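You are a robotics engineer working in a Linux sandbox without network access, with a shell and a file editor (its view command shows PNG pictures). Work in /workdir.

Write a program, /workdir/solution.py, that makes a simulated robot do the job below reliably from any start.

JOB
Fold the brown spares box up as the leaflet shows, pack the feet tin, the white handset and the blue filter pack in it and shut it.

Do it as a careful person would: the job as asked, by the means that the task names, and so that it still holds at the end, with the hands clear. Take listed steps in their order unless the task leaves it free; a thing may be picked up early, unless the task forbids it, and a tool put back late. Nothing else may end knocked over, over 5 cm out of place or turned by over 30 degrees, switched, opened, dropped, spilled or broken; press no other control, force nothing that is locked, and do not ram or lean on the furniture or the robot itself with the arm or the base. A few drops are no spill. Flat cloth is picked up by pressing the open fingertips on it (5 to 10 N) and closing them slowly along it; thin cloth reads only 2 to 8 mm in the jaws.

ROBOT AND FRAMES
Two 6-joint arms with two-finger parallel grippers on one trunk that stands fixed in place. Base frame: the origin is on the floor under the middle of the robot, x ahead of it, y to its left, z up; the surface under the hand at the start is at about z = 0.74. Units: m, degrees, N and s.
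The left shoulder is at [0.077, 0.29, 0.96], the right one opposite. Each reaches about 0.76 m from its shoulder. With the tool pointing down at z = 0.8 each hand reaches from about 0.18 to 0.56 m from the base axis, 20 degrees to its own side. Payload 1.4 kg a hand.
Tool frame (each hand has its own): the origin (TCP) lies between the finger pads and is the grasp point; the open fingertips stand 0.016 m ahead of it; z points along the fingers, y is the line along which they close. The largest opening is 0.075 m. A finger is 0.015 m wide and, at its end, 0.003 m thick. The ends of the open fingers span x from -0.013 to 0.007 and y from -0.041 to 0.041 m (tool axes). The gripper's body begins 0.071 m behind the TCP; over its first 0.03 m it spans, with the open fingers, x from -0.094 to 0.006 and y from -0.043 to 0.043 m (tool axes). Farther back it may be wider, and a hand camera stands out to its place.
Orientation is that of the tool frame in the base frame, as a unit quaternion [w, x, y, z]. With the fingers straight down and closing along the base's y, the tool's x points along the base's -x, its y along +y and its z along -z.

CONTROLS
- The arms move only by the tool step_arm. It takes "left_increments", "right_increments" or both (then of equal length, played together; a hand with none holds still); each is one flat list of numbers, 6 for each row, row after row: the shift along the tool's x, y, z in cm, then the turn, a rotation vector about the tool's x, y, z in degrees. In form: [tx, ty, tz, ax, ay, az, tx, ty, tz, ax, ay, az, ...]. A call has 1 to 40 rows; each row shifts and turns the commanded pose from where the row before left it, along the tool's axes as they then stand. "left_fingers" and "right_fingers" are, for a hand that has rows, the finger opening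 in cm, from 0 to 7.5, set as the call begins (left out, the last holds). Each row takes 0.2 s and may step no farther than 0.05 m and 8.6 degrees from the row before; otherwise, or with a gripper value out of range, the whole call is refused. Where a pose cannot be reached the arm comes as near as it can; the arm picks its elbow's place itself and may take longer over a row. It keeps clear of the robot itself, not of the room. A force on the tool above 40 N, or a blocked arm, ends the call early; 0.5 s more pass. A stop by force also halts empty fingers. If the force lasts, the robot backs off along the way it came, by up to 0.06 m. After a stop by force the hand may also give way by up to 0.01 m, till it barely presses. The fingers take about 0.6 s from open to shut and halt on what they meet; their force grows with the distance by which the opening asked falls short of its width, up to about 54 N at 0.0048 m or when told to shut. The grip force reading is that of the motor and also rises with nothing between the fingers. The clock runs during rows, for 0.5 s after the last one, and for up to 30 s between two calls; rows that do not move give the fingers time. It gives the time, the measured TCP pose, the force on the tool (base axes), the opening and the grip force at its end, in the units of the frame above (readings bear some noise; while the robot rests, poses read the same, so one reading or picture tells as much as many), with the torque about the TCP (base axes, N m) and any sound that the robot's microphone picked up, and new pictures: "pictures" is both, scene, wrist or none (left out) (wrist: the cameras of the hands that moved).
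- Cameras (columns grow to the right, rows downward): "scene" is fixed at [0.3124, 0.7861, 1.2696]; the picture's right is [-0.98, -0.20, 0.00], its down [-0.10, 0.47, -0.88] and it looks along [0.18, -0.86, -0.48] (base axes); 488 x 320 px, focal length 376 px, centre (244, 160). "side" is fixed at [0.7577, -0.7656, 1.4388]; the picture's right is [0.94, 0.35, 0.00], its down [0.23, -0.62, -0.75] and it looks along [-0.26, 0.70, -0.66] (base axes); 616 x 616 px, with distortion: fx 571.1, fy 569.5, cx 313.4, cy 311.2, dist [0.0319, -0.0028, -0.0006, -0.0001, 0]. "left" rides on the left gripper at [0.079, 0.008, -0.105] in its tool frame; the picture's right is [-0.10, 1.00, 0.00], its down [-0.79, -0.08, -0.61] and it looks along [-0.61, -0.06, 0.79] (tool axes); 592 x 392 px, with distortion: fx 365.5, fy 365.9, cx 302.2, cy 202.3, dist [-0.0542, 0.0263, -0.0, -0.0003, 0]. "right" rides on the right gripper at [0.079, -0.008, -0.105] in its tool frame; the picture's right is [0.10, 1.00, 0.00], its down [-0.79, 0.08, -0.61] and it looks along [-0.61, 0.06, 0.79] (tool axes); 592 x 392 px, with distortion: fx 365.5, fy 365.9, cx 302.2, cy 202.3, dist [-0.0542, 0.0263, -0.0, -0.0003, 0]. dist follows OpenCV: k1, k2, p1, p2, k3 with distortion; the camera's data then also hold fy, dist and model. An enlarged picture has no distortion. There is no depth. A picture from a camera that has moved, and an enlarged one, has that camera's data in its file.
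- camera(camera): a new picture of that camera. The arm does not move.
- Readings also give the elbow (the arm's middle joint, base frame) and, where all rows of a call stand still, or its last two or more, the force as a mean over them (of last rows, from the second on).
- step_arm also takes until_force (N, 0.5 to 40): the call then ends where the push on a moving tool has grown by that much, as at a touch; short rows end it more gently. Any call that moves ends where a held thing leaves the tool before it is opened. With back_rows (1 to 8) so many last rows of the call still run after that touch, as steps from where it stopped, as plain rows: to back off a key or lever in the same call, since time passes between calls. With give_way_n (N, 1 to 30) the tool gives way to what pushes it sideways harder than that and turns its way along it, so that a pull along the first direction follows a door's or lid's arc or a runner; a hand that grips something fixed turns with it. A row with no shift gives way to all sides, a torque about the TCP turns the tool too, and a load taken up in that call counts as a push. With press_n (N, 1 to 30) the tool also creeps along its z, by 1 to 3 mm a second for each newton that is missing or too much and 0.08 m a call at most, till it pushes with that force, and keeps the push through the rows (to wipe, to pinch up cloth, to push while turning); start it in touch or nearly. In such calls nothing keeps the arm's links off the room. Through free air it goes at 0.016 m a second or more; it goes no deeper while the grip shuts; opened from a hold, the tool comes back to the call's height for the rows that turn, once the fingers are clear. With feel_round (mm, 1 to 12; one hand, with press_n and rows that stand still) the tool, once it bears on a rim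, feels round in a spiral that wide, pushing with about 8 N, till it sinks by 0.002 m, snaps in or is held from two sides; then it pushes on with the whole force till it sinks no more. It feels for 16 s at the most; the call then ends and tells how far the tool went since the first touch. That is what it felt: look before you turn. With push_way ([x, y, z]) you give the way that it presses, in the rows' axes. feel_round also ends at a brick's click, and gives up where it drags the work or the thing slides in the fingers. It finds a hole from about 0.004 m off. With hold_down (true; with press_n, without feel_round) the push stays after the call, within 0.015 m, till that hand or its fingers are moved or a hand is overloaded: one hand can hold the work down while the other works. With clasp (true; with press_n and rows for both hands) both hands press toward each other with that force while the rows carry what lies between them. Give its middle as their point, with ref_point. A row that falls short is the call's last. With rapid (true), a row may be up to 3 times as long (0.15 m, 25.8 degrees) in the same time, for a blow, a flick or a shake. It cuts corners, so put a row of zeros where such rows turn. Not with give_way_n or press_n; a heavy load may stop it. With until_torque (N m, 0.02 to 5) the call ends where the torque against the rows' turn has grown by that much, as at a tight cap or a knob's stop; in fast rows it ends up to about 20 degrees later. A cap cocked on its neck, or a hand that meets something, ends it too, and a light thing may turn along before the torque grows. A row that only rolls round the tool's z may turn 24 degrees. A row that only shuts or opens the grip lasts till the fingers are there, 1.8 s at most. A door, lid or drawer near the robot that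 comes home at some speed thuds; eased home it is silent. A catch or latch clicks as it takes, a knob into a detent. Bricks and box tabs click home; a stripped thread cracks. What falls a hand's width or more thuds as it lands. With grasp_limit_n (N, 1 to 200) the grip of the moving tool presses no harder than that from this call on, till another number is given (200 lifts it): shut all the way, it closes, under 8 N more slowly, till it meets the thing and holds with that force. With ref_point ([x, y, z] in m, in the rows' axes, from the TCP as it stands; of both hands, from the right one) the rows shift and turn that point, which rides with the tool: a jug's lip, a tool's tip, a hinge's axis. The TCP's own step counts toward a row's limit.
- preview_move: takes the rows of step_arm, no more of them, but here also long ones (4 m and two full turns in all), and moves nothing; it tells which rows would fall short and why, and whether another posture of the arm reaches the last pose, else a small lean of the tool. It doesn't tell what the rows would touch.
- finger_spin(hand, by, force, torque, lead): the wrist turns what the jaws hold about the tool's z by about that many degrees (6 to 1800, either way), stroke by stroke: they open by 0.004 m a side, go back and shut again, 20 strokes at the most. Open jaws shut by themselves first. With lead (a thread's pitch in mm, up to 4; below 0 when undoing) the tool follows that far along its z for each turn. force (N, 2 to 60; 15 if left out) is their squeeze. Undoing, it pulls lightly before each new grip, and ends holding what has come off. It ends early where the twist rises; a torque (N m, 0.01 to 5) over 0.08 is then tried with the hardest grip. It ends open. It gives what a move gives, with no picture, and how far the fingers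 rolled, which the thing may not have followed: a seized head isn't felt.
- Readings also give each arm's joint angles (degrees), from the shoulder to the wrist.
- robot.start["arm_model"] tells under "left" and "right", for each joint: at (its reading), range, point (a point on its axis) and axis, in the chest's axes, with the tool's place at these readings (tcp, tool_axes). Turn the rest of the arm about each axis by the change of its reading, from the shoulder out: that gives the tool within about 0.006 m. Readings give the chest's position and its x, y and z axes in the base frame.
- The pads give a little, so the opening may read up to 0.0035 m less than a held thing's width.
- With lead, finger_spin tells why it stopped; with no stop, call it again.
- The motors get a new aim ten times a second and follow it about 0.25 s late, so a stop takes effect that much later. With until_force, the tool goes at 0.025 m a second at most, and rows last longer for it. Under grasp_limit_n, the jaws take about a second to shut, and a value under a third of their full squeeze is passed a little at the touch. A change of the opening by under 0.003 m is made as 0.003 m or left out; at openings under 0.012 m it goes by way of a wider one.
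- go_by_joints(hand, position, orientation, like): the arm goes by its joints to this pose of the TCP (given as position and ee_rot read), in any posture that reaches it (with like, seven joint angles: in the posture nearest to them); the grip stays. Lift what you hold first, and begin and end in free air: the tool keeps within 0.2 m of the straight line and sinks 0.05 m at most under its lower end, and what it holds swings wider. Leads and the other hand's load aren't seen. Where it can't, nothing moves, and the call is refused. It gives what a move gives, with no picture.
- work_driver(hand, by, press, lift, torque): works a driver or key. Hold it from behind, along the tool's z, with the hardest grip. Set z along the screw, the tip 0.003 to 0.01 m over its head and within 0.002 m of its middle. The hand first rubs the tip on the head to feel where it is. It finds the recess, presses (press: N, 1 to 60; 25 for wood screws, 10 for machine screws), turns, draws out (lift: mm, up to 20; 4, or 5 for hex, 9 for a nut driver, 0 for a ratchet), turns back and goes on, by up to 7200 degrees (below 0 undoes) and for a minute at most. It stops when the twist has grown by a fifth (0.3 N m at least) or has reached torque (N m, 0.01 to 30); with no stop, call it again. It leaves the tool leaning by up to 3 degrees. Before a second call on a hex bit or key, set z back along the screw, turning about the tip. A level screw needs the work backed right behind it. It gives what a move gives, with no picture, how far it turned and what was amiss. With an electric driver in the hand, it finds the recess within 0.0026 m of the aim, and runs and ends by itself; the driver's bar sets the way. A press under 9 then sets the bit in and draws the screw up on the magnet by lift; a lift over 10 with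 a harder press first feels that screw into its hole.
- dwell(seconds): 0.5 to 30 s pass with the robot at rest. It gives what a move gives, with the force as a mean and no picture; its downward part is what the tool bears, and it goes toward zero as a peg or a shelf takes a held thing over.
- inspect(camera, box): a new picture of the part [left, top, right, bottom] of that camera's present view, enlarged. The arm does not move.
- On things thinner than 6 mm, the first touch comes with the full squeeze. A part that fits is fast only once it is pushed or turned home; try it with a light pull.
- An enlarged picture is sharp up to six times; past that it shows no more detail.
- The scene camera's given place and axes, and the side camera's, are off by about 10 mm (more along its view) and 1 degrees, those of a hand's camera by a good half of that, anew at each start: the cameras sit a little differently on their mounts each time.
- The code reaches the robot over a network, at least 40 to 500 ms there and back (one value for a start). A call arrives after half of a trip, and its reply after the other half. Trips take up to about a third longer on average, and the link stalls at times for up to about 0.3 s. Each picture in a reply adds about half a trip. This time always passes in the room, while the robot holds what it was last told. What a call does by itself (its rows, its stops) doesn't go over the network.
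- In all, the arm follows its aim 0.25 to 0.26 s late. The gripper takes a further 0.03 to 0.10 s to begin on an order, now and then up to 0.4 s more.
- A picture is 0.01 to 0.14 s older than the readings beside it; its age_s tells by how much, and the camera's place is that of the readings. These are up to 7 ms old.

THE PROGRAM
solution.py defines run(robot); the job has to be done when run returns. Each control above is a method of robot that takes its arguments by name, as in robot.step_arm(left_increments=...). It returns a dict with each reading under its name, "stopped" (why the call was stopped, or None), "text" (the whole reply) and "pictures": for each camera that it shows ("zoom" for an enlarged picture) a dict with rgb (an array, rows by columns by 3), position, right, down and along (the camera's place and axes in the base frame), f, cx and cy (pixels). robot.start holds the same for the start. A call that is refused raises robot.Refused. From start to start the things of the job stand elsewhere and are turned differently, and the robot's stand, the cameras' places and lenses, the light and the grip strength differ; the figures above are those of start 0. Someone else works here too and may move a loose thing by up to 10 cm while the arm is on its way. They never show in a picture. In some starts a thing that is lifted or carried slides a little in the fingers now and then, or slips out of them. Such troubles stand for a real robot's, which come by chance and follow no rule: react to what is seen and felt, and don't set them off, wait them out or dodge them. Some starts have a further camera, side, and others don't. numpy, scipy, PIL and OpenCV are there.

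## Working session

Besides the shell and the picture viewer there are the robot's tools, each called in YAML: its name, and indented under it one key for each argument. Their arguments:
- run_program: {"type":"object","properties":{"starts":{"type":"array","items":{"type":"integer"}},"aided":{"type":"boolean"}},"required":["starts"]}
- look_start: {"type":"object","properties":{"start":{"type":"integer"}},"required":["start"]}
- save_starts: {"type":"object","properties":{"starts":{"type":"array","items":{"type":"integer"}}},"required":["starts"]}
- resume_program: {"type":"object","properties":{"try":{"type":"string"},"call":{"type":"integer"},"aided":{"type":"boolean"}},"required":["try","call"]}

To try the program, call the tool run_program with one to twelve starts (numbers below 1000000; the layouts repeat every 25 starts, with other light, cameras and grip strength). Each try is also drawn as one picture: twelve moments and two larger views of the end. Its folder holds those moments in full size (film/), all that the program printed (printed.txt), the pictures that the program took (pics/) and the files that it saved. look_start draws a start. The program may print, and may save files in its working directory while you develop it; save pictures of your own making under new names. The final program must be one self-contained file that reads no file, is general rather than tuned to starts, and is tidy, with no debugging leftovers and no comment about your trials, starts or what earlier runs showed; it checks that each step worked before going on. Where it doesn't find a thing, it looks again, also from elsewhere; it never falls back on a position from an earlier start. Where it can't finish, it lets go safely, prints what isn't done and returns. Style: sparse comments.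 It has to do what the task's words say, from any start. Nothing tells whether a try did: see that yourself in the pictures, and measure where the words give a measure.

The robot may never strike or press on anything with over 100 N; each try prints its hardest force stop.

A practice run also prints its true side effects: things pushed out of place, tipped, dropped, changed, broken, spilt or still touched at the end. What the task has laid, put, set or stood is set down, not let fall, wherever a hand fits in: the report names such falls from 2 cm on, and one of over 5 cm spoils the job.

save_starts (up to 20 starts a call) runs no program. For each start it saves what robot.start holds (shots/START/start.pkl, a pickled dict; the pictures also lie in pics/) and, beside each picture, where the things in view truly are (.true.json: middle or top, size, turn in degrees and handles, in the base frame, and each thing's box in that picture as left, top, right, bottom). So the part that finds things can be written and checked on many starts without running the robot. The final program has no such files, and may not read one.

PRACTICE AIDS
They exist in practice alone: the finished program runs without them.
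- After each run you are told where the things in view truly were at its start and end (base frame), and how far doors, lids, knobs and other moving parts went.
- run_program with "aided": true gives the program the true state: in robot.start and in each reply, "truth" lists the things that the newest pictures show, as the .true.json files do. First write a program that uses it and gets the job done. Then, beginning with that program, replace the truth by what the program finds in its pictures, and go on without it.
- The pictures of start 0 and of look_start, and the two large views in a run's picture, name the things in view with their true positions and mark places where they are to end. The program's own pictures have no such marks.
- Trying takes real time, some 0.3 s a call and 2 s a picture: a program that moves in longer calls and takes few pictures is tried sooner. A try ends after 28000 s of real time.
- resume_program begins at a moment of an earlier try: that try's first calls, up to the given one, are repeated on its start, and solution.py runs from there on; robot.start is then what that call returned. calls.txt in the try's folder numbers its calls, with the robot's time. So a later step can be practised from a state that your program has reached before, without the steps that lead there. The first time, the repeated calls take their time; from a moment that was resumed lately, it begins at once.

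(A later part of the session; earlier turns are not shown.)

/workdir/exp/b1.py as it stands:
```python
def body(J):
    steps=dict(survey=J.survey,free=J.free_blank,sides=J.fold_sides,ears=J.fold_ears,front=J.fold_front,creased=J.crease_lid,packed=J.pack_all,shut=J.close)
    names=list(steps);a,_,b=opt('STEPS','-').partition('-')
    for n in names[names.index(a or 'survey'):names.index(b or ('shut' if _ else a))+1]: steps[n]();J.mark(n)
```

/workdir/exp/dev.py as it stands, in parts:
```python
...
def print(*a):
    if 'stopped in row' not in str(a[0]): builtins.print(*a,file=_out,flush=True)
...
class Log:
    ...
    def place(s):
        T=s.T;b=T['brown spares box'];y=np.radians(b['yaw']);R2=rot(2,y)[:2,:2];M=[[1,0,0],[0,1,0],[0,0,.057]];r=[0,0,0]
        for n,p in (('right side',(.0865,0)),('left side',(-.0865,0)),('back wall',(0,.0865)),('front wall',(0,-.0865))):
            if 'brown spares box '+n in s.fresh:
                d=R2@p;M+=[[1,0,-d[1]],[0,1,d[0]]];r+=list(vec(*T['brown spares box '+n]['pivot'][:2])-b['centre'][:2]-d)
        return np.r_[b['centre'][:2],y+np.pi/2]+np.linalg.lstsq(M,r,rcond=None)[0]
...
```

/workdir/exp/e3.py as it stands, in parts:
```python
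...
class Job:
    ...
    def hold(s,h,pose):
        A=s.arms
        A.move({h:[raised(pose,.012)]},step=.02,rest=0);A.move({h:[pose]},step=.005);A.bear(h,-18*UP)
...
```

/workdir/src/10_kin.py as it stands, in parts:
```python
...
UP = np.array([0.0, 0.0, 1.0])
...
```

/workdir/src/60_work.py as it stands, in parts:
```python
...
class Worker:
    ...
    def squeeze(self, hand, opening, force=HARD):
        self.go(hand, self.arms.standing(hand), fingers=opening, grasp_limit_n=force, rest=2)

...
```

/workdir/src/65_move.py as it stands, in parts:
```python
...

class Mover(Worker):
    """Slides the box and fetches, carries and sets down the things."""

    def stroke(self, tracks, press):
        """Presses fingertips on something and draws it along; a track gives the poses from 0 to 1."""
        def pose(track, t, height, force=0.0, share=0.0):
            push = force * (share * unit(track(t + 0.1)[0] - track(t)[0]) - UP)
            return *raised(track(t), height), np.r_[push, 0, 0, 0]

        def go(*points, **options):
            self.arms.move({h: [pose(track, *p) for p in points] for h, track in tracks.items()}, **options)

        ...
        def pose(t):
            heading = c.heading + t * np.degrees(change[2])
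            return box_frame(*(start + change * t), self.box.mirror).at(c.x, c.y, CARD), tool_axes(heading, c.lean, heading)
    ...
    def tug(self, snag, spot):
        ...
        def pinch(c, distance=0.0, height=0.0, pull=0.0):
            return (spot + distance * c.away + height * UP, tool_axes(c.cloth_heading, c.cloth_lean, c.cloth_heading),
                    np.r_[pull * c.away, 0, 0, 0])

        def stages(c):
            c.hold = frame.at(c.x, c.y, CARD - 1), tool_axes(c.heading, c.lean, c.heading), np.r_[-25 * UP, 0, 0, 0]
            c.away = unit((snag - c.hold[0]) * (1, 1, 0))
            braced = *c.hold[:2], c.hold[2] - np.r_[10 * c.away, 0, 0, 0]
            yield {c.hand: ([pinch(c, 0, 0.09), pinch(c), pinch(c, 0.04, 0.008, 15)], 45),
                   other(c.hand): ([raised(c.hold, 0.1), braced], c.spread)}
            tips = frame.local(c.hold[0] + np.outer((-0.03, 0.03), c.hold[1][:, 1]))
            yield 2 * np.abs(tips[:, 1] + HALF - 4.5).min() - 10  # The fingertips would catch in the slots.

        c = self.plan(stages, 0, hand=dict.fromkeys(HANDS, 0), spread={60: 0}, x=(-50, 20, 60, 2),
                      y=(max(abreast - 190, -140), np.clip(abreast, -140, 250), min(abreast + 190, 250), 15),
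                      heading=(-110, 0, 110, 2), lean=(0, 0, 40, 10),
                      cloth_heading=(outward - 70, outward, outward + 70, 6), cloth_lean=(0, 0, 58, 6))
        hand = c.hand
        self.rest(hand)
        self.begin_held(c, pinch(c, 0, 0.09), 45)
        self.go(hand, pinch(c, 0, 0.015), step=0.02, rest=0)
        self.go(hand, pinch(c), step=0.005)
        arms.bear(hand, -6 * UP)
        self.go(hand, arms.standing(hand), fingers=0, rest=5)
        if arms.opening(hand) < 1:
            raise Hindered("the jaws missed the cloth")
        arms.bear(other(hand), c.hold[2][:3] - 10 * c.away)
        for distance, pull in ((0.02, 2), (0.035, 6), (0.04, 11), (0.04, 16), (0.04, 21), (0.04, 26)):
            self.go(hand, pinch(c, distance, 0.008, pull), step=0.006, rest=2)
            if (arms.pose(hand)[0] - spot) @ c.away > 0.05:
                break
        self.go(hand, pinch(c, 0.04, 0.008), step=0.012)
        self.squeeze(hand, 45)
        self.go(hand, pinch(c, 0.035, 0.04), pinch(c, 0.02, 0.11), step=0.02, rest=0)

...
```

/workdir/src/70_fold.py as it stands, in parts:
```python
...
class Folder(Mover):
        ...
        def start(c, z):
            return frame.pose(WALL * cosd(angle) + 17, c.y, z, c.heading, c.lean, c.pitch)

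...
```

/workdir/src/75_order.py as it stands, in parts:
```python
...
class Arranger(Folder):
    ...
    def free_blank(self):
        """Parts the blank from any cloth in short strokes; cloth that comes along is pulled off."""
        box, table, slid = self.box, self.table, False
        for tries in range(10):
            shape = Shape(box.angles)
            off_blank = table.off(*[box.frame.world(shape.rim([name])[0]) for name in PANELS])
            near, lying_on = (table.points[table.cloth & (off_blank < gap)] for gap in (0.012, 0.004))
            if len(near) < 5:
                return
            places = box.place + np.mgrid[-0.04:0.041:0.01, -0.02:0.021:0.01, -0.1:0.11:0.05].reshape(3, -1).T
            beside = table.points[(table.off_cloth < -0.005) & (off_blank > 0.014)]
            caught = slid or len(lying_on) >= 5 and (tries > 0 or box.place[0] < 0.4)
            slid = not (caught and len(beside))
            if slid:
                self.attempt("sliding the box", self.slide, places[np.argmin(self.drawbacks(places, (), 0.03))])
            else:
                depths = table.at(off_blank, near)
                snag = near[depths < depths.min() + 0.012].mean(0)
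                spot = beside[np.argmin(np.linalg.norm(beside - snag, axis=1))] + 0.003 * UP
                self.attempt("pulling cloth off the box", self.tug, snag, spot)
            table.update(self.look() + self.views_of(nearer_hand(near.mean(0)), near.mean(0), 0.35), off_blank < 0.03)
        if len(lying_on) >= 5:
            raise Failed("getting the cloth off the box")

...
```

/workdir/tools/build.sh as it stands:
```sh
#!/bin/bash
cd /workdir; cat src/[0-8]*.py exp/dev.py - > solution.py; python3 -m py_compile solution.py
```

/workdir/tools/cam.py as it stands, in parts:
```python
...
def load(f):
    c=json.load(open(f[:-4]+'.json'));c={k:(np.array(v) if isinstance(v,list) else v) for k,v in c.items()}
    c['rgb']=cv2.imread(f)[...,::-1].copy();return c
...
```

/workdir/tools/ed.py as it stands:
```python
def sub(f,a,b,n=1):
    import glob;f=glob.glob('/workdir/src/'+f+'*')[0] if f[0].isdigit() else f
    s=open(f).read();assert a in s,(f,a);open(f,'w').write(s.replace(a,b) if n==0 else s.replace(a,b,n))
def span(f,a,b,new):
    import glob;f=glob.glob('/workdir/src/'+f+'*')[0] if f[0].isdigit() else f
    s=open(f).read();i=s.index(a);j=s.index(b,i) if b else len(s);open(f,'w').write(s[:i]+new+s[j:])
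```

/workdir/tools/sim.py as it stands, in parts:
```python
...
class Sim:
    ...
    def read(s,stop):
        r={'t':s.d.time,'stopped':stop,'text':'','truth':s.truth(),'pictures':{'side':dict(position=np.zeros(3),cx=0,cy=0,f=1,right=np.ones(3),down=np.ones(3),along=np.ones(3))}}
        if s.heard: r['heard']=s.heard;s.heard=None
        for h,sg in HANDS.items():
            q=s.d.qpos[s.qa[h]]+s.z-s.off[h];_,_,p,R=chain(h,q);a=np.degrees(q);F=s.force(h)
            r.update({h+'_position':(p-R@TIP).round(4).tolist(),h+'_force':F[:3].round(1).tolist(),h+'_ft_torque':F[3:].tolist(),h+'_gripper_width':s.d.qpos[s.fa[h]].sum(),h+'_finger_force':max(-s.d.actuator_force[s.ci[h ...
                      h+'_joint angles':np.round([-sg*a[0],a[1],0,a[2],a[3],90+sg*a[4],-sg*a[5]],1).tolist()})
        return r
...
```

View /workdir/view/a.png

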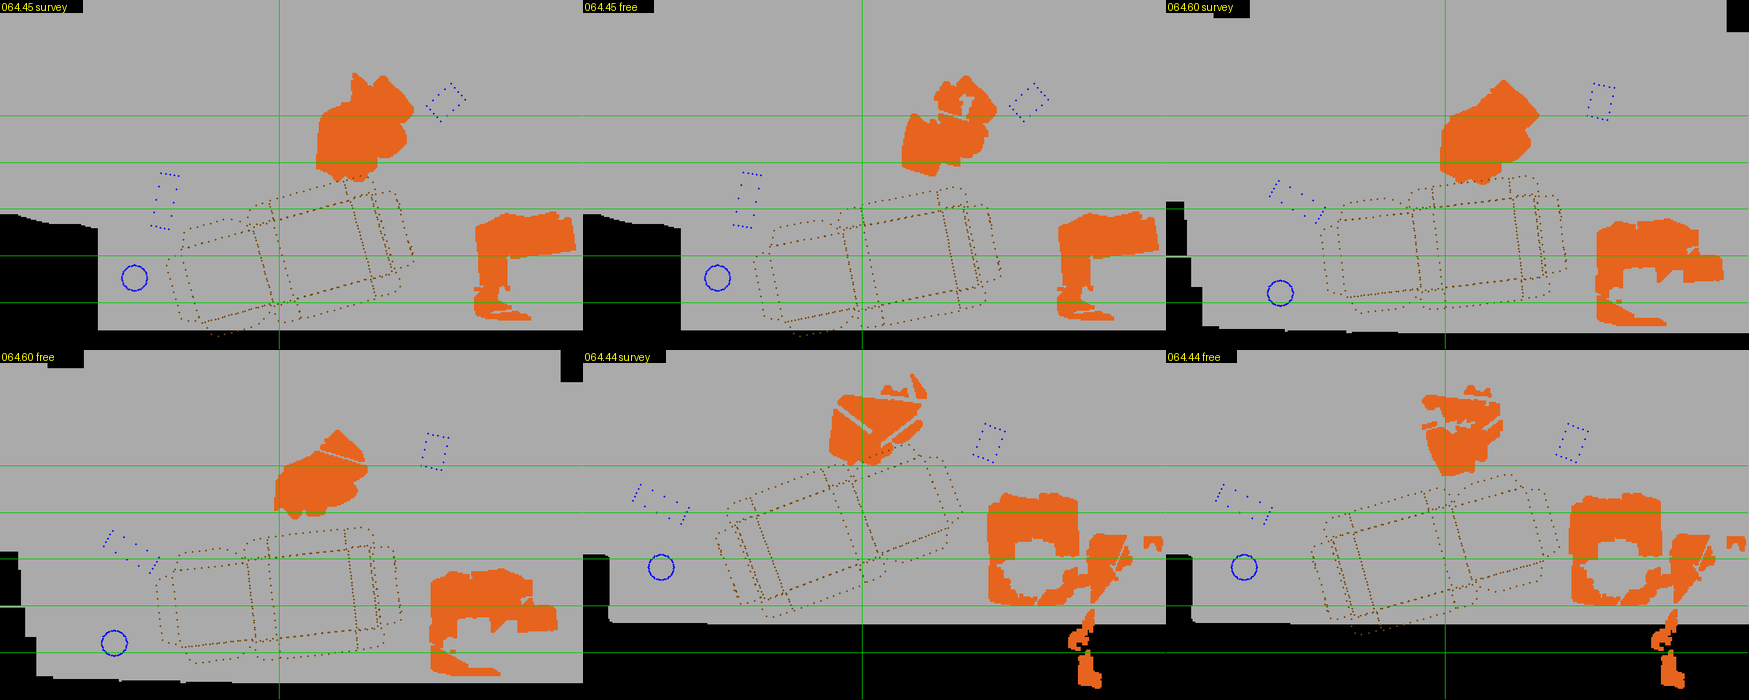

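```bash
cd /workdir && cat > /tmp/e.py <<'E'
exec(open('tools/ed.py').read())
sub('65',"np.r_[-25 * UP, 0, 0, 0]","np.r_[-TUG[0] * UP, 0, 0, 0]")
sub('65',"np.r_[10 * c.away, 0, 0, 0]","np.r_[TUG[1] * c.away, 0, 0, 0]")
sub('65',"spread={60: 0}","spread={TUG[2]: 0}")
sub('65',"np.outer((-0.03, 0.03), c.hold[1][:, 1])","np.outer((-1, 1), c.hold[1][:, 1]) * c.spread / 2000")
sub('65',"c.hold[2][:3] - 10 * c.away","c.hold[2][:3] - TUG[1] * c.away")
span('65',"        for distance, pull in ((0.02, 2)","        self.squeeze(hand, 45)","""        for pull in range(2, 33, 3):
            self.go(hand, pinch(c, 0.02, 0.008, pull), step=0.006, rest=2)
            if (arms.pose(hand)[0] - spot) @ c.away > 0.03 + 0.001 * pull:
                break
        self.go(hand, pinch(c, 0.035, 0.008), step=0.012)
""")
sub('65',"pinch(c, 0.035, 0.04), pinch(c, 0.02, 0.11)","pinch(c, 0.03, 0.04), pinch(c, 0.02, 0.11)")
sub('65',"class Mover(Worker):","TUG = [18, 10, 60]\n\n\nclass Mover(Worker):")
sub('75',"caught = slid or len(lying_on) >= 5 and (tries > 0 or box.place[0] < 0.4)","caught = slid or not tries and len(lying_on) >= 5 and box.place[0] < 0.4")
E
cat tools/ed.py; python3 /tmp/e.py; sed -n 52,100p src/65_move.py
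```

```text
def sub(f,a,b,n=1):
    import glob;f=glob.glob('/workdir/src/'+f+'*')[0] if f[0].isdigit() else f
    s=open(f).read();assert a in s,(f,a);open(f,'w').write(s.replace(a,b) if n==0 else s.replace(a,b,n))
def span(f,a,b,new):
    import glob;f=glob.glob('/workdir/src/'+f+'*')[0] if f[0].isdigit() else f
    s=open(f).read();i=s.index(a);j=s.index(b,i) if b else len(s);open(f,'w').write(s[:i]+new+s[j:])
        tracks = {c.hand: self.track_to(place, c) for c in plans}
        box.place = place - 0.25 * wrap(place - box.place, 2 * np.pi)
        self.stroke(tracks, 8)

    def tug(self, snag, spot):
        """Pinches cloth at a spot and pulls it off the blank, which the other hand holds in line with the snag."""
        arms, frame = self.arms, self.box.frame
        outward, abreast = np.clip(bearing(spot - frame.at(0, frame.local(spot)[1])), -50, 50), frame.local(snag)[1]

        def pinch(c, distance=0.0, height=0.0, pull=0.0):
            return (spot + distance * c.away + height * UP, tool_axes(c.cloth_heading, c.cloth_lean, c.cloth_heading),
                    np.r_[pull * c.away, 0, 0, 0])

        def stages(c):
            c.hold = frame.at(c.x, c.y, CARD - 1), tool_axes(c.heading, c.lean, c.heading), np.r_[-TUG[0] * UP, 0, 0, 0]
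            c.away = unit((snag - c.hold[0]) * (1, 1, 0))
            braced = *c.hold[:2], c.hold[2] - np.r_[TUG[1] * c.away, 0, 0, 0]
            yield {c.hand: ([pinch(c, 0, 0.09), pinch(c), pinch(c, 0.04, 0.008, 15)], 45),
                   other(c.hand): ([raised(c.hold, 0.1), braced], c.spread)}
            tips = frame.local(c.hold[0] + np.outer((-1, 1), c.hold[1][:, 1]) * c.spread / 2000)
            yield 2 * np.abs(tips[:, 1] + HALF - 4.5).min() - 10  # The fingertips would catch in the slots.

        c = self.plan(stages, 0, hand=dict.fromkeys(HANDS, 0), spread={TUG[2]: 0}, x=(-50, 20, 60, 2),
                      y=(max(abreast - 190, -140), np.clip(abreast, -140, 250), min(abreast + 190, 250), 15),
                      heading=(-110, 0, 110, 2), lean=(0, 0, 40, 10),
                      cloth_heading=(outward - 70, outward, outward + 70, 6), cloth_lean=(0, 0, 58, 6))
        hand = c.hand
        self.rest(hand)
        self.begin_held(c, pinch(c, 0, 0.09), 45)
        self.go(hand, pinch(c, 0, 0.015), step=0.02, rest=0)
        self.go(hand, pinch(c), step=0.005)
        arms.bear(hand, -6 * UP)
        self.go(hand, arms.standing(hand), fingers=0, rest=5)
        if arms.opening(hand) < 1:
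            raise Hindered("the jaws missed the cloth")
        arms.bear(other(hand), c.hold[2][:3] - TUG[1] * c.away)
        for pull in range(2, 33, 3):
            self.go(hand, pinch(c, 0.02, 0.008, pull), step=0.006, rest=2)
            if (arms.pose(hand)[0] - spot) @ c.away > 0.03 + 0.001 * pull:
                break
        self.go(hand, pinch(c, 0.035, 0.008), step=0.012)
        self.squeeze(hand, 45)
        self.go(hand, pinch(c, 0.03, 0.04), pinch(c, 0.02, 0.11), step=0.02, rest=0)

    def draw_in(self, thing, spot):
        """Hooks the fingertips over the far edge of a thing and draws it toward a spot."""
        hand, frame, shift = nearer_hand(thing.place), thing.frame(), np.r_[spot[:2] - thing.place[:2], 0]
        away = -unit(shift) @ frame.axes[:, :2]
        edge = np.min(thing.size[:2] / 2 / (1 if thing.round else np.abs(away) + 1e-6))
```

save_starts:
  starts: [27,52,77,102]

```text
shots/27: start.pkl, pics/000_scene.true.json, pics/000_right.true.json, pics/000_left.true.json, pics/000_side.true.json
shots/52: start.pkl, pics/000_scene.true.json, pics/000_right.true.json, pics/000_left.true.json, pics/000_side.true.json
shots/77: start.pkl, pics/000_scene.true.json, pics/000_right.true.json, pics/000_left.true.json, pics/000_side.true.json
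shots/102: start.pkl, pics/000_scene.true.json, pics/000_right.true.json, pics/000_left.true.json, pics/000_side.true.json
```

```bash
cd /workdir && python3 - <<'E'
import pickle
for s in (27,52,77,102):
    d=pickle.load(open(f'shots/{s}/start.pkl','rb'));print(s,d['left_position'],d['right_position'],d['pictures']['scene']['position'],d['pictures']['left']['f'])
E
```

```text
27 [0.3246, 0.0695, 0.9534] [0.3608, -0.1576, 0.9519] [ 0.0672 -0.9756  1.2232] 365.5
52 [0.3203, 0.1036, 0.9508] [0.2834, -0.1757, 1.0056] [-0.0217 -0.933   1.2268] 365.5
77 [0.3263, 0.0822, 0.9509] [0.305, -0.1321, 0.9963] [-0.0208 -0.8993  1.3049] 365.5
102 [0.3139, 0.109, 0.9942] [0.293, -0.1583, 1.0179] [ 0.0933 -0.9656  1.2751] 365.5
```

```bash
cd /workdir; cmp solution.py old/solution_062.py && echo fallback-in-place; grep -n "TUG" src/*.py | cut -c1-120; ls runs | tail -3
```

```text
fallback-in-place
src/65_move.py:8:TUG = [18, 10, 60]
src/65_move.py:66:            c.hold = frame.at(c.x, c.y, CARD - 1), tool_axes(c.heading, c.lean, c.heading), np.r_[-TUG
src/65_move.py:68:            braced = *c.hold[:2], c.hold[2] - np.r_[TUG[1] * c.away, 0, 0, 0]
src/65_move.py:74:        c = self.plan(stages, 0, hand=dict.fromkeys(HANDS, 0), spread={TUG[2]: 0}, x=(-50, 20, 60, 2),
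src/65_move.py:87:        arms.bear(other(hand), c.hold[2][:3] - TUG[1] * c.away)
064_start44
064_start45
064_start60
```

```bash
cd /workdir && (cat <<'E'
LIMIT=72
_run=run
def run(robot):
    global LIMIT,STEPS
    v={.0695:[18,10,60],.1036:[18,10,0],.0822:[21,0,60],.109:[14,12,60]}
    for y,t in v.items():
        if abs(robot.start['left_position'][1]-y)<.0004 and robot.start['pictures']['scene']['position'][1]<-.85: TUG[:]=t;print('variant',t)
    _run(robot)
E
cat exp/b1.py) | tools/build.sh && tail -15 solution.py | head -12
```

```text
    except Exception: print(''.join(l+'\n' for l in traceback.format_exc().splitlines() if l.startswith('  File') or not l.startswith(' '))[-400:])
    finally:
        pickle.dump(J.marks,open('marks.pkl','wb'));pickle.dump(J.R.log,open('log.pkl','wb'));pickle.dump(dict(shots=J.shots,looks=J.looks,balances=J.balances,cal=J.arms.cal,tf=J.tf),open('looks.pkl','wb'));print('end',t0,time.strftime('%H:%M'),J.n(),'cpu %.0f'%(time.process_time()-t),J.true('e'))
LIMIT=72
_run=run
def run(robot):
    global LIMIT,STEPS
    v={.0695:[18,10,60],.1036:[18,10,0],.0822:[21,0,60],.109:[14,12,60]}
    for y,t in v.items():
        if abs(robot.start['left_position'][1]-y)<.0004 and robot.start['pictures']['scene']['position'][1]<-.85: TUG[:]=t;print('variant',t)
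    _run(robot)
def body(J):
```

run_program:
  starts: [27,52,77,102,85,70,69]
  aided: true

```text
start 27: the program ran to its end; ended at 490 s after 227 calls; force stops 4, the hardest at 44 N; side effects: ft tee was pushed out of place; picture: runs/066_start27/film.png
truly, at the start (base frame, m): brown spares box middle [0.486, -0.096, 0.743], turned -153.0 degrees; feet tin middle [0.347, 0.265, 0.752], turned -26.0 degrees; brown spares box inside top [0.487, -0.098, 0.744], turned -153.0 degrees; white handset middle [0.562, 0.229, 0.748], turned -47.0 degrees; blue filter pack middle [0.683, -0.515, 0.75], turned -149.0 degrees; brown spares box right side middle [0.389, -0.146, 0.742], turned to 0.1 degrees (shut 90.0, open 0.0); brown spares box inner wall middle [0.413, 0.047, 0.742], turned to -0.0 degrees (shut 90.0, open 0.0); brown spares box wall top middle [0.424, 0.024, 0.743], turned to -0.0 degrees (shut 90.0, open 0.0); brown spares box right front ear middle [0.338, -0.046, 0.742], turned to 0.1 degrees (shut 90.0, open 0.0); brown spares box right back ear middle [0.438, -0.243, 0.742], turned to -0.0 degrees (shut 90.0, open 0.0); brown spares box front wall middle [0.436, 0.001, 0.743], turned to -0.0 degrees (shut 90.0, open 0.0); brown spares box back wall middle [0.536, -0.194, 0.743], turned to 0.0 degrees (shut 90.0, open 0.0); brown spares box left front ear middle [0.532, 0.053, 0.744], turned to -0.0 degrees (shut 90.0, open 0.0); brown spares box right lid wing middle [0.496, -0.334, 0.742], turned to -0.0 degrees (shut 90.0, open 0.0); brown spares box left side middle [0.583, -0.047, 0.744], turned to 0.0 degrees (shut 90.0, open 0.0); brown spares box lid middle [0.583, -0.286, 0.743], turned to -0.3 degrees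 (shut 90.0, open 0.0)
truly, at the end (base frame, m): brown spares box middle [0.426, -0.079, 0.742], turned 163.0 degrees; feet tin middle [0.347, 0.265, 0.752], turned -26.0 degrees; brown spares box inside top [0.425, -0.081, 0.743], turned 163.0 degrees; white handset middle [0.562, 0.229, 0.748], turned -47.0 degrees; blue filter pack middle [0.683, -0.515, 0.75], turned -149.0 degrees; brown spares box back wall middle [0.393, -0.183, 0.742], turned to -0.0 degrees (shut 90.0, open 0.0); brown spares box left back ear middle [0.498, -0.215, 0.742], turned to 0.5 degrees (shut 90.0, open 0.0); brown spares box left side middle [0.53, -0.112, 0.742], turned to 1.6 degrees (shut 90.0, open 0.0); brown spares box lid middle [0.362, -0.283, 0.742], turned to 0.0 degrees (shut 90.0, open 0.0); brown spares box left lid wing middle [0.456, -0.315, 0.742], turned to 1.1 degrees (shut 90.0, open 0.0); brown spares box right back ear middle [0.29, -0.15, 0.742], turned to 0.9 degrees (shut 90.0, open 0.0); brown spares box right lid wing middle [0.267, -0.256, 0.742], turned to 1.3 degrees (shut 90.0, open 0.0); brown spares box right side middle [0.322, -0.047, 0.742], turned to 0.1 degrees (shut 90.0, open 0.0); orange t-shirt middle [0.659, -0.208, 0.761], its own corners (two of the hem, then the upper outer ends) [[0.585, -0.297, 0.742], [0.679, -0.2, 0.741], [0.795, -0.199, 0.742], [0.548, -0.191, 0.741]], the middle of its top edge [0.724, -0.124, 0.746], 27% lying open; brown spares box lid flap middle [0.333, -0.378, 0.742], turned to 0.3 degrees (shut 90.0, open 0.0); brown spares box front wall middle [0.459, 0.025, 0.742], turned to 0.3 degrees (shut 90.0, open 0.0)
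truly, parts that move: brown spares box right side turns from 90 (shut) to 0 (open) degrees: 0.1 at the start, -0 to 1.9 on the way, 0.1 at the end; brown spares box inner wall turns from 90 (shut) to 0 (open) degrees: -0 at the start, -0.1 to -0 on the way, -0.1 at the end; brown spares box wall top turns from 90 (shut) to 0 (open) degrees: -0 at the start, -0.1 to -0 on the way, -0.1 at the end; brown spares box right front ear turns from 90 (shut) to 0 (open) degrees: 0.1 at the start, 0.1 to 1 on the way, 0.5 at the end; brown spares box right back ear turns from 90 (shut) to 0 (open) degrees: -0 at the start, -0 to 1.3 on the way, 0.9 at the end; brown spares box front wall turns from 90 (shut) to 0 (open) degrees: -0 at the start, -0 to 0.7 on the way, 0.3 at the end; brown spares box back wall turns from 90 (shut) to 0 (open) degrees: 0 at the start, -0.6 to 1.5 on the way, -0 at the end; brown spares box left front ear turns from 90 (shut) to 0 (open) degrees: -0 at the start, -0.1 to 0.1 on the way, -0.1 at the end

start 52: the program ran to its end; ended at 1864 s after 912 calls; force stops 2, the hardest at 40 N; side effects: none; picture: runs/066_start52/film.png
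truly, at the start (base frame, m): brown spares box middle [0.486, -0.096, 0.743], turned -153.0 degrees; feet tin middle [0.347, 0.265, 0.752], turned -26.0 degrees; brown spares box inside top [0.487, -0.098, 0.744], turned -153.0 degrees; white handset middle [0.562, 0.229, 0.748], turned -47.0 degrees; blue filter pack middle [0.683, -0.515, 0.75], turned -149.0 degrees; brown spares box inner wall middle [0.413, 0.047, 0.742], turned to -0.0 degrees (shut 90.0, open 0.0); brown spares box wall top middle [0.424, 0.024, 0.743], turned to -0.0 degrees (shut 90.0, open 0.0); brown spares box right front ear middle [0.338, -0.046, 0.742], turned to 0.1 degrees (shut 90.0, open 0.0); brown spares box front wall middle [0.436, 0.001, 0.743], turned to -0.0 degrees (shut 90.0, open 0.0); brown spares box right side middle [0.389, -0.146, 0.742], turned to 0.1 degrees (shut 90.0, open 0.0); brown spares box left front ear middle [0.532, 0.053, 0.744], turned to -0.0 degrees (shut 90.0, open 0.0); brown spares box right back ear middle [0.438, -0.243, 0.742], turned to -0.0 degrees (shut 90.0, open 0.0); brown spares box back wall middle [0.536, -0.194, 0.743], turned to 0.0 degrees (shut 90.0, open 0.0); brown spares box left side middle [0.583, -0.047, 0.744], turned to 0.0 degrees (shut 90.0, open 0.0); brown spares box right lid wing middle [0.496, -0.334, 0.742], turned to -0.0 degrees (shut 90.0, open 0.0); brown spares box lid middle [0.583, -0.286, 0.743], turned to -0.3 degrees (shut 90.0, open 0.0)
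truly, at the end (base frame, m): brown spares box middle [0.411, 0.09, 0.741], turned 179.0 degrees; feet tin middle [0.442, 0.113, 0.755], turned -133.0 degrees; brown spares box inside top [0.411, 0.088, 0.743], turned 179.0 degrees; white handset middle [0.409, 0.043, 0.751], turned -92.0 degrees; blue filter pack middle [0.364, 0.119, 0.753], turned 0.0 degrees; brown spares box wall top middle [0.412, 0.173, 0.787], turned to 88.6 degrees (shut 90.0, open 0.0); brown spares box right front ear middle [0.354, 0.174, 0.764], turned to 89.6 degrees (shut 90.0, open 0.0); brown spares box front wall middle [0.412, 0.177, 0.764], turned to 89.3 degrees (shut 90.0, open 0.0); brown spares box lid flap middle [0.412, 0.165, 0.769], turned to 86.8 degrees (shut 90.0, open 0.0); brown spares box inner wall middle [0.412, 0.17, 0.765], turned to 90.5 degrees (shut 90.0, open 0.0); brown spares box left front ear middle [0.471, 0.172, 0.764], turned to 89.6 degrees (shut 90.0, open 0.0); brown spares box lid middle [0.411, 0.083, 0.787], turned to 92.7 degrees (shut 90.0, open 0.0); brown spares box right lid wing middle [0.328, 0.087, 0.769], turned to 87.5 degrees (shut 90.0, open 0.0); brown spares box right side middle [0.324, 0.092, 0.764], turned to 89.1 degrees (shut 90.0, open 0.0); brown spares box back wall middle [0.409, 0.002, 0.764], turned to 87.1 degrees (shut 90.0, open 0.0); brown spares box left lid wing middle [0.494, 0.084, 0.769], turned to 87.5 degrees (shut 90.0, open 0.0)
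truly, parts that move: brown spares box inner wall turns from 90 (shut) to 0 (open) degrees: -0 at the start, -0 to 110.5 on the way, 90.5 at the end; brown spares box wall top turns from 90 (shut) to 0 (open) degrees: -0 at the start, -0.1 to 97.4 on the way, 88.6 at the end; brown spares box right front ear turns from 90 (shut) to 0 (open) degrees: 0.1 at the start, -41.4 to 172 on the way, 89.6 at the end; brown spares box front wall turns from 90 (shut) to 0 (open) degrees: -0 at the start, -0.1 to 90.5 on the way, 89.3 at the end; brown spares box right side turns from 90 (shut) to 0 (open) degrees: 0.1 at the start, 0.1 to 152.8 on the way, 89.1 at the end; brown spares box left front ear turns from 90 (shut) to 0 (open) degrees: -0 at the start, -30.9 to 168.2 on the way, 89.6 at the end; brown spares box right back ear turns from 90 (shut) to 0 (open) degrees: -0 at the start, -41.8 to 172 on the way, 89.3 at the end; brown spares box back wall turns from 90 (shut) to 0 (open) degrees: 0 at the start, -0.4 to 90.6 on the way, 87.1 at the end

start 77: the program ran to its end; ended at 2150 s after 999 calls; force stops 1, the hardest at 40 N; side effects: ft tee was pushed out of place; picture: runs/066_start77/film.png
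truly, at the start (base frame, m): brown spares box middle [0.486, -0.096, 0.743], turned -153.0 degrees; feet tin middle [0.347, 0.265, 0.752], turned -26.0 degrees; brown spares box inside top [0.487, -0.098, 0.744], turned -153.0 degrees; white handset middle [0.562, 0.229, 0.748], turned -47.0 degrees; blue filter pack middle [0.683, -0.515, 0.75], turned -149.0 degrees; brown spares box inner wall middle [0.413, 0.047, 0.742], turned to -0.0 degrees (shut 90.0, open 0.0); brown spares box wall top middle [0.424, 0.024, 0.743], turned to -0.0 degrees (shut 90.0, open 0.0); brown spares box right front ear middle [0.338, -0.046, 0.742], turned to 0.1 degrees (shut 90.0, open 0.0); brown spares box front wall middle [0.436, 0.001, 0.743], turned to -0.0 degrees (shut 90.0, open 0.0); brown spares box right side middle [0.389, -0.146, 0.742], turned to 0.1 degrees (shut 90.0, open 0.0); brown spares box left front ear middle [0.532, 0.053, 0.744], turned to -0.0 degrees (shut 90.0, open 0.0); brown spares box right back ear middle [0.438, -0.243, 0.742], turned to -0.0 degrees (shut 90.0, open 0.0); brown spares box back wall middle [0.536, -0.194, 0.743], turned to 0.0 degrees (shut 90.0, open 0.0); brown spares box left side middle [0.583, -0.047, 0.744], turned to 0.0 degrees (shut 90.0, open 0.0); brown spares box right lid wing middle [0.496, -0.334, 0.742], turned to -0.0 degrees (shut 90.0, open 0.0); brown spares box lid middle [0.583, -0.286, 0.743], turned to -0.3 degrees (shut 90.0, open 0.0)
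truly, at the end (base frame, m): brown spares box middle [0.405, 0.084, 0.741], turned -179.0 degrees; feet tin middle [0.432, 0.106, 0.755], turned -70.0 degrees; brown spares box inside top [0.405, 0.083, 0.743], turned -179.0 degrees; white handset middle [0.402, 0.037, 0.751], turned -90.0 degrees; blue filter pack middle [0.361, 0.11, 0.753], turned 2.0 degrees; brown spares box wall top middle [0.404, 0.168, 0.787], turned to 88.1 degrees (shut 90.0, open 0.0); brown spares box right front ear middle [0.346, 0.167, 0.764], turned to 89.6 degrees (shut 90.0, open 0.0); brown spares box front wall middle [0.404, 0.171, 0.764], turned to 89.3 degrees (shut 90.0, open 0.0); brown spares box lid flap middle [0.404, 0.16, 0.769], turned to 86.8 degrees (shut 90.0, open 0.0); brown spares box inner wall middle [0.404, 0.164, 0.765], turned to 90.9 degrees (shut 90.0, open 0.0); brown spares box left front ear middle [0.463, 0.169, 0.764], turned to 89.6 degrees (shut 90.0, open 0.0); brown spares box lid middle [0.405, 0.077, 0.787], turned to 92.6 degrees (shut 90.0, open 0.0); brown spares box right lid wing middle [0.323, 0.079, 0.769], turned to 89.8 degrees (shut 90.0, open 0.0); brown spares box right side middle [0.318, 0.083, 0.764], turned to 89.1 degrees (shut 90.0, open 0.0); brown spares box back wall middle [0.406, -0.003, 0.764], turned to 87.2 degrees (shut 90.0, open 0.0); brown spares box right back ear middle [0.345, 0.0, 0.764], turned to 89.3 degrees (shut 90.0, open 0.0)
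truly, parts that move: brown spares box inner wall turns from 90 (shut) to 0 (open) degrees: -0 at the start, -0 to 110 on the way, 90.9 at the end; brown spares box wall top turns from 90 (shut) to 0 (open) degrees: -0 at the start, -0 to 97.2 on the way, 88.1 at the end; brown spares box right front ear turns from 90 (shut) to 0 (open) degrees: 0.1 at the start, -39.5 to 172 on the way, 89.6 at the end; brown spares box front wall turns from 90 (shut) to 0 (open) degrees: -0 at the start, -0.1 to 90.6 on the way, 89.3 at the end; brown spares box right side turns from 90 (shut) to 0 (open) degrees: 0.1 at the start, 0 to 152.3 on the way, 89.1 at the end; brown spares box left front ear turns from 90 (shut) to 0 (open) degrees: -0 at the start, -24.6 to 172 on the way, 89.6 at the end; brown spares box right back ear turns from 90 (shut) to 0 (open) degrees: -0 at the start, -39.9 to 172 on the way, 89.3 at the end; brown spares box back wall turns from 90 (shut) to 0 (open) degrees: 0 at the start, -0.1 to 90.6 on the way, 87.2 at the end

start 102: the program ran to its end; ended at 2366 s after 1152 calls; force stops 0; side effects: none; picture: runs/066_start102/film.png
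truly, at the start (base frame, m): brown spares box middle [0.486, -0.096, 0.743], turned -153.0 degrees; feet tin middle [0.347, 0.265, 0.752], turned -26.0 degrees; brown spares box inside top [0.487, -0.098, 0.744], turned -153.0 degrees; white handset middle [0.562, 0.229, 0.748], turned -47.0 degrees; blue filter pack middle [0.683, -0.515, 0.75], turned -149.0 degrees; brown spares box inner wall middle [0.413, 0.047, 0.742], turned to -0.0 degrees (shut 90.0, open 0.0); brown spares box wall top middle [0.424, 0.024, 0.743], turned to -0.0 degrees (shut 90.0, open 0.0); brown spares box right side middle [0.389, -0.146, 0.742], turned to 0.1 degrees (shut 90.0, open 0.0); brown spares box right front ear middle [0.338, -0.046, 0.742], turned to 0.1 degrees (shut 90.0, open 0.0); brown spares box front wall middle [0.436, 0.001, 0.743], turned to -0.0 degrees (shut 90.0, open 0.0); brown spares box right back ear middle [0.438, -0.243, 0.742], turned to -0.0 degrees (shut 90.0, open 0.0); brown spares box left front ear middle [0.532, 0.053, 0.744], turned to -0.0 degrees (shut 90.0, open 0.0); brown spares box back wall middle [0.536, -0.194, 0.743], turned to 0.0 degrees (shut 90.0, open 0.0); brown spares box right lid wing middle [0.496, -0.334, 0.742], turned to -0.0 degrees (shut 90.0, open 0.0); brown spares box left side middle [0.583, -0.047, 0.744], turned to 0.0 degrees (shut 90.0, open 0.0); brown spares box lid middle [0.583, -0.286, 0.743], turned to -0.3 degrees (shut 90.0, open 0.0)
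truly, at the end (base frame, m): brown spares box middle [0.409, 0.086, 0.741], turned -179.0 degrees; feet tin middle [0.439, 0.108, 0.755], turned -5.0 degrees; brown spares box inside top [0.409, 0.084, 0.743], turned -179.0 degrees; white handset middle [0.405, 0.039, 0.751], turned -89.0 degrees; blue filter pack middle [0.363, 0.113, 0.753], turned 2.0 degrees; brown spares box wall top middle [0.408, 0.169, 0.787], turned to 88.1 degrees (shut 90.0, open 0.0); brown spares box right front ear middle [0.349, 0.168, 0.764], turned to 89.6 degrees (shut 90.0, open 0.0); brown spares box front wall middle [0.408, 0.173, 0.764], turned to 89.3 degrees (shut 90.0, open 0.0); brown spares box lid flap middle [0.408, 0.161, 0.769], turned to 86.8 degrees (shut 90.0, open 0.0); brown spares box inner wall middle [0.408, 0.166, 0.765], turned to 91.1 degrees (shut 90.0, open 0.0); brown spares box left front ear middle [0.466, 0.17, 0.764], turned to 89.6 degrees (shut 90.0, open 0.0); brown spares box lid middle [0.409, 0.079, 0.787], turned to 92.6 degrees (shut 90.0, open 0.0); brown spares box right lid wing middle [0.326, 0.081, 0.77], turned to 87.7 degrees (shut 90.0, open 0.0); brown spares box right side middle [0.322, 0.085, 0.764], turned to 89.1 degrees (shut 90.0, open 0.0); brown spares box back wall middle [0.41, -0.002, 0.764], turned to 87.1 degrees (shut 90.0, open 0.0); brown spares box left lid wing middle [0.492, 0.083, 0.77], turned to 87.7 degrees (shut 90.0, open 0.0)
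truly, parts that move: brown spares box inner wall turns from 90 (shut) to 0 (open) degrees: -0 at the start, -0.1 to 107.3 on the way, 91.1 at the end; brown spares box wall top turns from 90 (shut) to 0 (open) degrees: -0 at the start, -0.1 to 97.4 on the way, 88.1 at the end; brown spares box right side turns from 90 (shut) to 0 (open) degrees: 0.1 at the start, -0 to 149.8 on the way, 89.1 at the end; brown spares box right front ear turns from 90 (shut) to 0 (open) degrees: 0.1 at the start, -30.6 to 172 on the way, 89.6 at the end; brown spares box front wall turns from 90 (shut) to 0 (open) degrees: -0 at the start, -1.1 to 90.6 on the way, 89.3 at the end; brown spares box right back ear turns from 90 (shut) to 0 (open) degrees: -0 at the start, -30.9 to 172 on the way, 89.3 at the end; brown spares box left front ear turns from 90 (shut) to 0 (open) degrees: -0 at the start, -17.5 to 168.2 on the way, 89.6 at the end; brown spares box back wall turns from 90 (shut) to 0 (open) degrees: 0 at the start, -0.3 to 90.6 on the way, 87.1 at the end

start 85: the program ran to its end; ended at 2094 s after 960 calls; force stops 0; side effects: none; picture: runs/066_start85/film.png
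truly, at the start (base frame, m): brown spares box middle [0.336, -0.061, 0.742], turned 8.0 degrees; feet tin middle [0.223, 0.36, 0.752], turned -129.0 degrees; brown spares box inside top [0.336, -0.06, 0.744], turned 8.0 degrees; white handset middle [0.418, 0.329, 0.748], turned 151.0 degrees; blue filter pack middle [0.644, -0.32, 0.75], turned 79.0 degrees; brown spares box lid middle [0.307, 0.15, 0.742], turned to -0.0 degrees (shut 90.0, open 0.0); brown spares box front wall middle [0.351, -0.17, 0.742], turned to -0.0 degrees (shut 90.0, open 0.0); brown spares box right lid wing middle [0.405, 0.167, 0.743], turned to -0.0 degrees (shut 90.0, open 0.0); brown spares box lid flap middle [0.293, 0.248, 0.742], turned to -0.0 degrees (shut 90.0, open 0.0); brown spares box wall top middle [0.355, -0.195, 0.742], turned to -0.0 degrees (shut 90.0, open 0.0); brown spares box left side middle [0.228, -0.076, 0.742], turned to 0.0 degrees (shut 90.0, open 0.0); brown spares box left front ear middle [0.244, -0.187, 0.742], turned to -0.0 degrees (shut 90.0, open 0.0); brown spares box inner wall middle [0.358, -0.22, 0.742], turned to -0.0 degrees (shut 90.0, open 0.0); brown spares box right side middle [0.444, -0.046, 0.743], turned to 0.0 degrees (shut 90.0, open 0.0); brown spares box back wall middle [0.321, 0.047, 0.742], turned to -0.0 degrees (shut 90.0, open 0.0); brown spares box right front ear middle [0.46, -0.157, 0.743], turned to -0.0 degrees (shut 90.0, open 0.0)
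truly, at the end (base frame, m): brown spares box middle [0.397, -0.084, 0.741], turned 1.0 degrees; feet tin middle [0.175, 0.276, 0.752], turned -128.0 degrees; brown spares box inside top [0.397, -0.083, 0.743], turned 1.0 degrees; white handset middle [0.418, 0.328, 0.748], turned 91.0 degrees; blue filter pack middle [0.644, -0.32, 0.75], turned 79.0 degrees; brown spares box left side middle [0.31, -0.086, 0.764], turned to 89.2 degrees (shut 90.0, open 0.0); brown spares box wall top middle [0.398, -0.168, 0.787], turned to 89.7 degrees (shut 90.0, open 0.0); brown spares box left back ear middle [0.334, -0.004, 0.764], turned to 93.7 degrees (shut 90.0, open 0.0); brown spares box left front ear middle [0.34, -0.169, 0.764], turned to 89.6 degrees (shut 90.0, open 0.0); brown spares box inner wall middle [0.398, -0.164, 0.764], turned to 89.4 degrees (shut 90.0, open 0.0); brown spares box front wall middle [0.398, -0.171, 0.764], turned to 89.3 degrees (shut 90.0, open 0.0); brown spares box right back ear middle [0.457, -0.002, 0.764], turned to 93.0 degrees (shut 90.0, open 0.0); brown spares box right side middle [0.484, -0.083, 0.764], turned to 89.1 degrees (shut 90.0, open 0.0); brown spares box right front ear middle [0.456, -0.167, 0.764], turned to 89.6 degrees (shut 90.0, open 0.0); brown spares box back wall middle [0.395, 0.025, 0.742], turned to 0.0 degrees (shut 90.0, open 0.0); brown spares box lid flap middle [0.392, 0.225, 0.752], turned to 37.0 degrees (shut 90.0, open 0.0)
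truly, parts that move: brown spares box lid turns from 90 (shut) to 0 (open) degrees: -0 at the start, -0 to 0.1 on the way, -0 at the end; brown spares box front wall turns from 90 (shut) to 0 (open) degrees: -0 at the start, -1.1 to 90.3 on the way, 89.3 at the end; brown spares box right lid wing turns from 90 (shut) to 0 (open) degrees: -0 at the start, -0 to 159.5 on the way, 86.1 at the end; brown spares box lid flap turns from 90 (shut) to 0 (open) degrees: -0 at the start, -0 to 77.8 on the way, 37 at the end; brown spares box wall top turns from 90 (shut) to 0 (open) degrees: -0 at the start, -0.2 to 97.9 on the way, 89.7 at the end; brown spares box left side turns from 90 (shut) to 0 (open) degrees: 0 at the start, 0 to 154.3 on the way, 89.2 at the end; brown spares box left front ear turns from 90 (shut) to 0 (open) degrees: -0 at the start, -46.5 to 172 on the way, 89.6 at the end; brown spares box inner wall turns from 90 (shut) to 0 (open) degrees: -0 at the start, -0 to 110.3 on the way, 89.4 at the end

start 70: the program ran to its end; ended at 3943 s after 2017 calls; force stops 0; side effects: none; picture: runs/066_start70/film.png
truly, at the start (base frame, m): brown spares box middle [0.316, -0.091, 0.742], turned 16.0 degrees; feet tin middle [0.254, 0.312, 0.752], turned 23.0 degrees; brown spares box inside top [0.316, -0.089, 0.743], turned 16.0 degrees; white handset middle [0.418, 0.247, 0.748], turned -100.0 degrees; blue filter pack middle [0.63, -0.354, 0.75], turned 41.0 degrees; brown spares box right lid wing middle [0.353, 0.144, 0.742], turned to -0.0 degrees (shut 90.0, open 0.0); brown spares box lid middle [0.258, 0.114, 0.742], turned to 0.0 degrees (shut 90.0, open 0.0); brown spares box front wall middle [0.346, -0.196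, 0.742], turned to -0.0 degrees (shut 90.0, open 0.0); brown spares box left side middle [0.211, -0.121, 0.742], turned to 0.0 degrees (shut 90.0, open 0.0); brown spares box right back ear middle [0.392, 0.043, 0.742], turned to 0.0 degrees (shut 90.0, open 0.0); brown spares box wall top middle [0.353, -0.221, 0.742], turned to -0.0 degrees (shut 90.0, open 0.0); brown spares box back wall middle [0.287, 0.014, 0.742], turned to 0.0 degrees (shut 90.0, open 0.0); brown spares box left front ear middle [0.242, -0.228, 0.742], turned to -0.0 degrees (shut 90.0, open 0.0); brown spares box lid flap middle [0.231, 0.21, 0.742], turned to -0.0 degrees (shut 90.0, open 0.0); brown spares box inner wall middle [0.36, -0.246, 0.742], turned to -0.0 degrees (shut 90.0, open 0.0); brown spares box right side middle [0.421, -0.061, 0.742], turned to 0.0 degrees (shut 90.0, open 0.0)
truly, at the end (base frame, m): brown spares box middle [0.309, -0.087, 0.742], turned 12.0 degrees; feet tin middle [0.229, 0.335, 0.752], turned 12.0 degrees; brown spares box inside top [0.309, -0.085, 0.743], turned 12.0 degrees; white handset middle [0.5, 0.347, 0.748], turned -100.0 degrees; blue filter pack middle [0.63, -0.354, 0.75], turned 41.0 degrees; brown spares box inner wall middle [0.342, -0.244, 0.742], turned to -0.0 degrees (shut 90.0, open 0.0); brown spares box wall top middle [0.337, -0.219, 0.742], turned to -0.0 degrees (shut 90.0, open 0.0); brown spares box front wall middle [0.332, -0.194, 0.742], turned to 0.0 degrees (shut 90.0, open 0.0); brown spares box lid flap middle [0.245, 0.219, 0.742], turned to 0.0 degrees (shut 90.0, open 0.0); brown spares box right front ear middle [0.426, -0.176, 0.762], turned to 0.8 degrees (shut 90.0, open 0.0); brown spares box left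 front ear middle [0.226, -0.219, 0.742], turned to -0.0 degrees (shut 90.0, open 0.0); brown spares box right lid wing middle [0.362, 0.145, 0.742], turned to 0.0 degrees (shut 90.0, open 0.0); brown spares box lid middle [0.265, 0.122, 0.741], turned to -0.0 degrees (shut 90.0, open 0.0); brown spares box right side middle [0.404, -0.067, 0.762], turned to 63.4 degrees (shut 90.0, open 0.0); brown spares box left side middle [0.202, -0.11, 0.742], turned to 0.0 degrees (shut 90.0, open 0.0); folded orange t-shirt middle [0.283, -0.508, 0.771], turned -89.0 degrees
truly, parts that move: brown spares box right lid wing turns from 90 (shut) to 0 (open) degrees: -0 at the start, -0 to -0 on the way, 0 at the end; brown spares box lid turns from 90 (shut) to 0 (open) degrees: 0 at the start, -0.1 to 0 on the way, -0 at the end; brown spares box front wall turns from 90 (shut) to 0 (open) degrees: -0 at the start, -0 to 0.1 on the way, 0 at the end; brown spares box left side turns from 90 (shut) to 0 (open) degrees: 0 at the start, 0 to 0 on the way, 0 at the end; brown spares box right back ear turns from 90 (shut) to 0 (open) degrees: 0 at the start, 0 to 0 on the way, 0 at the end; brown spares box wall top turns from 90 (shut) to 0 (open) degrees: -0 at the start, -0 to -0 on the way, -0 at the end; brown spares box back wall turns from 90 (shut) to 0 (open) degrees: 0 at the start, 0 to 0.1 on the way, -0 at the end; brown spares box left front ear turns from 90 (shut) to 0 (open) degrees: -0 at the start, -0 to -0 on the way, -0 at the end

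start 69: the program ran to its end; ended at 1674 s after 856 calls; force stops 1, the hardest at 45 N; side effects: none; picture: runs/066_start69/film.png
truly, at the start (base frame, m): brown spares box middle [0.454, 0.121, 0.741], turned -159.0 degrees; feet tin middle [0.391, 0.432, 0.752], turned 167.0 degrees; brown spares box inside top [0.454, 0.119, 0.743], turned -159.0 degrees; white handset middle [0.526, 0.434, 0.748], turned -26.0 degrees; blue filter pack middle [0.663, -0.268, 0.75], turned 69.0 degrees; brown spares box right back ear middle [0.391, -0.02, 0.741], turned to 0.0 degrees (shut 90.0, open 0.0); brown spares box right side middle [0.352, 0.082, 0.741], turned to 0.0 degrees (shut 90.0, open 0.0); brown spares box right lid wing middle [0.439, -0.117, 0.741], turned to 0.0 degrees (shut 90.0, open 0.0); brown spares box back wall middle [0.493, 0.019, 0.741], turned to -0.0 degrees (shut 90.0, open 0.0); brown spares box right front ear middle [0.312, 0.186, 0.741], turned to -0.0 degrees (shut 90.0, open 0.0); brown spares box lid middle [0.53, -0.078, 0.741], turned to -0.0 degrees (shut 90.0, open 0.0); brown spares box front wall middle [0.414, 0.223, 0.741], turned to -0.0 degrees (shut 90.0, open 0.0); brown spares box lid flap middle [0.566, -0.171, 0.741], turned to 0.0 degrees (shut 90.0, open 0.0); brown spares box wall top middle [0.405, 0.247, 0.741], turned to 0.0 degrees (shut 90.0, open 0.0); folded orange t-shirt middle [0.433, -0.358, 0.771], turned -89.0 degrees; folded orange t-shirt middle [0.431, -0.355, 0.75], turned -91.0 degrees
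truly, at the end (base frame, m): brown spares box middle [0.422, 0.125, 0.741], turned -179.0 degrees; feet tin middle [0.45, 0.148, 0.755], turned -36.0 degrees; brown spares box inside top [0.422, 0.123, 0.743], turned -179.0 degrees; white handset middle [0.417, 0.077, 0.751], turned -90.0 degrees; blue filter pack middle [0.377, 0.156, 0.753], turned -178.0 degrees; brown spares box wall top middle [0.421, 0.209, 0.787], turned to 87.9 degrees (shut 90.0, open 0.0); brown spares box right front ear middle [0.363, 0.208, 0.764], turned to 89.6 degrees (shut 90.0, open 0.0); brown spares box front wall middle [0.421, 0.212, 0.764], turned to 89.3 degrees (shut 90.0, open 0.0); brown spares box lid flap middle [0.421, 0.2, 0.769], turned to 86.8 degrees (shut 90.0, open 0.0); brown spares box inner wall middle [0.421, 0.205, 0.765], turned to 91.2 degrees (shut 90.0, open 0.0); folded orange t-shirt middle [0.433, -0.358, 0.771], turned -89.0 degrees; brown spares box left front ear middle [0.479, 0.209, 0.764], turned to 89.6 degrees (shut 90.0, open 0.0); folded orange t-shirt middle [0.431, -0.355, 0.75], turned -91.0 degrees; brown spares box lid middle [0.422, 0.118, 0.787], turned to 92.6 degrees (shut 90.0, open 0.0); brown spares box right lid wing middle [0.339, 0.12, 0.769], turned to 87.5 degrees (shut 90.0, open 0.0); brown spares box right side middle [0.335, 0.124, 0.764], turned to 89.1 degrees (shut 90.0, open 0.0)
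truly, parts that move: brown spares box right back ear turns from 90 (shut) to 0 (open) degrees: 0 at the start, -31.6 to 172 on the way, 89.3 at the end; brown spares box right side turns from 90 (shut) to 0 (open) degrees: 0 at the start, 0 to 150 on the way, 89.1 at the end; brown spares box right lid wing turns from 90 (shut) to 0 (open) degrees: 0 at the start, 0 to 156.6 on the way, 87.5 at the end; brown spares box back wall turns from 90 (shut) to 0 (open) degrees: -0 at the start, -0.1 to 90.6 on the way, 87.1 at the end; brown spares box right front ear turns from 90 (shut) to 0 (open) degrees: -0 at the start, -31.2 to 172 on the way, 89.6 at the end; brown spares box lid turns from 90 (shut) to 0 (open) degrees: -0 at the start, -0.5 to 92.6 on the way, 92.6 at the end; brown spares box front wall turns from 90 (shut) to 0 (open) degrees: -0 at the start, -0.1 to 90.6 on the way, 89.3 at the end; brown spares box lid flap turns from 90 (shut) to 0 (open) degrees: 0 at the start, 0 to 113.2 on the way, 86.8 at the end
```

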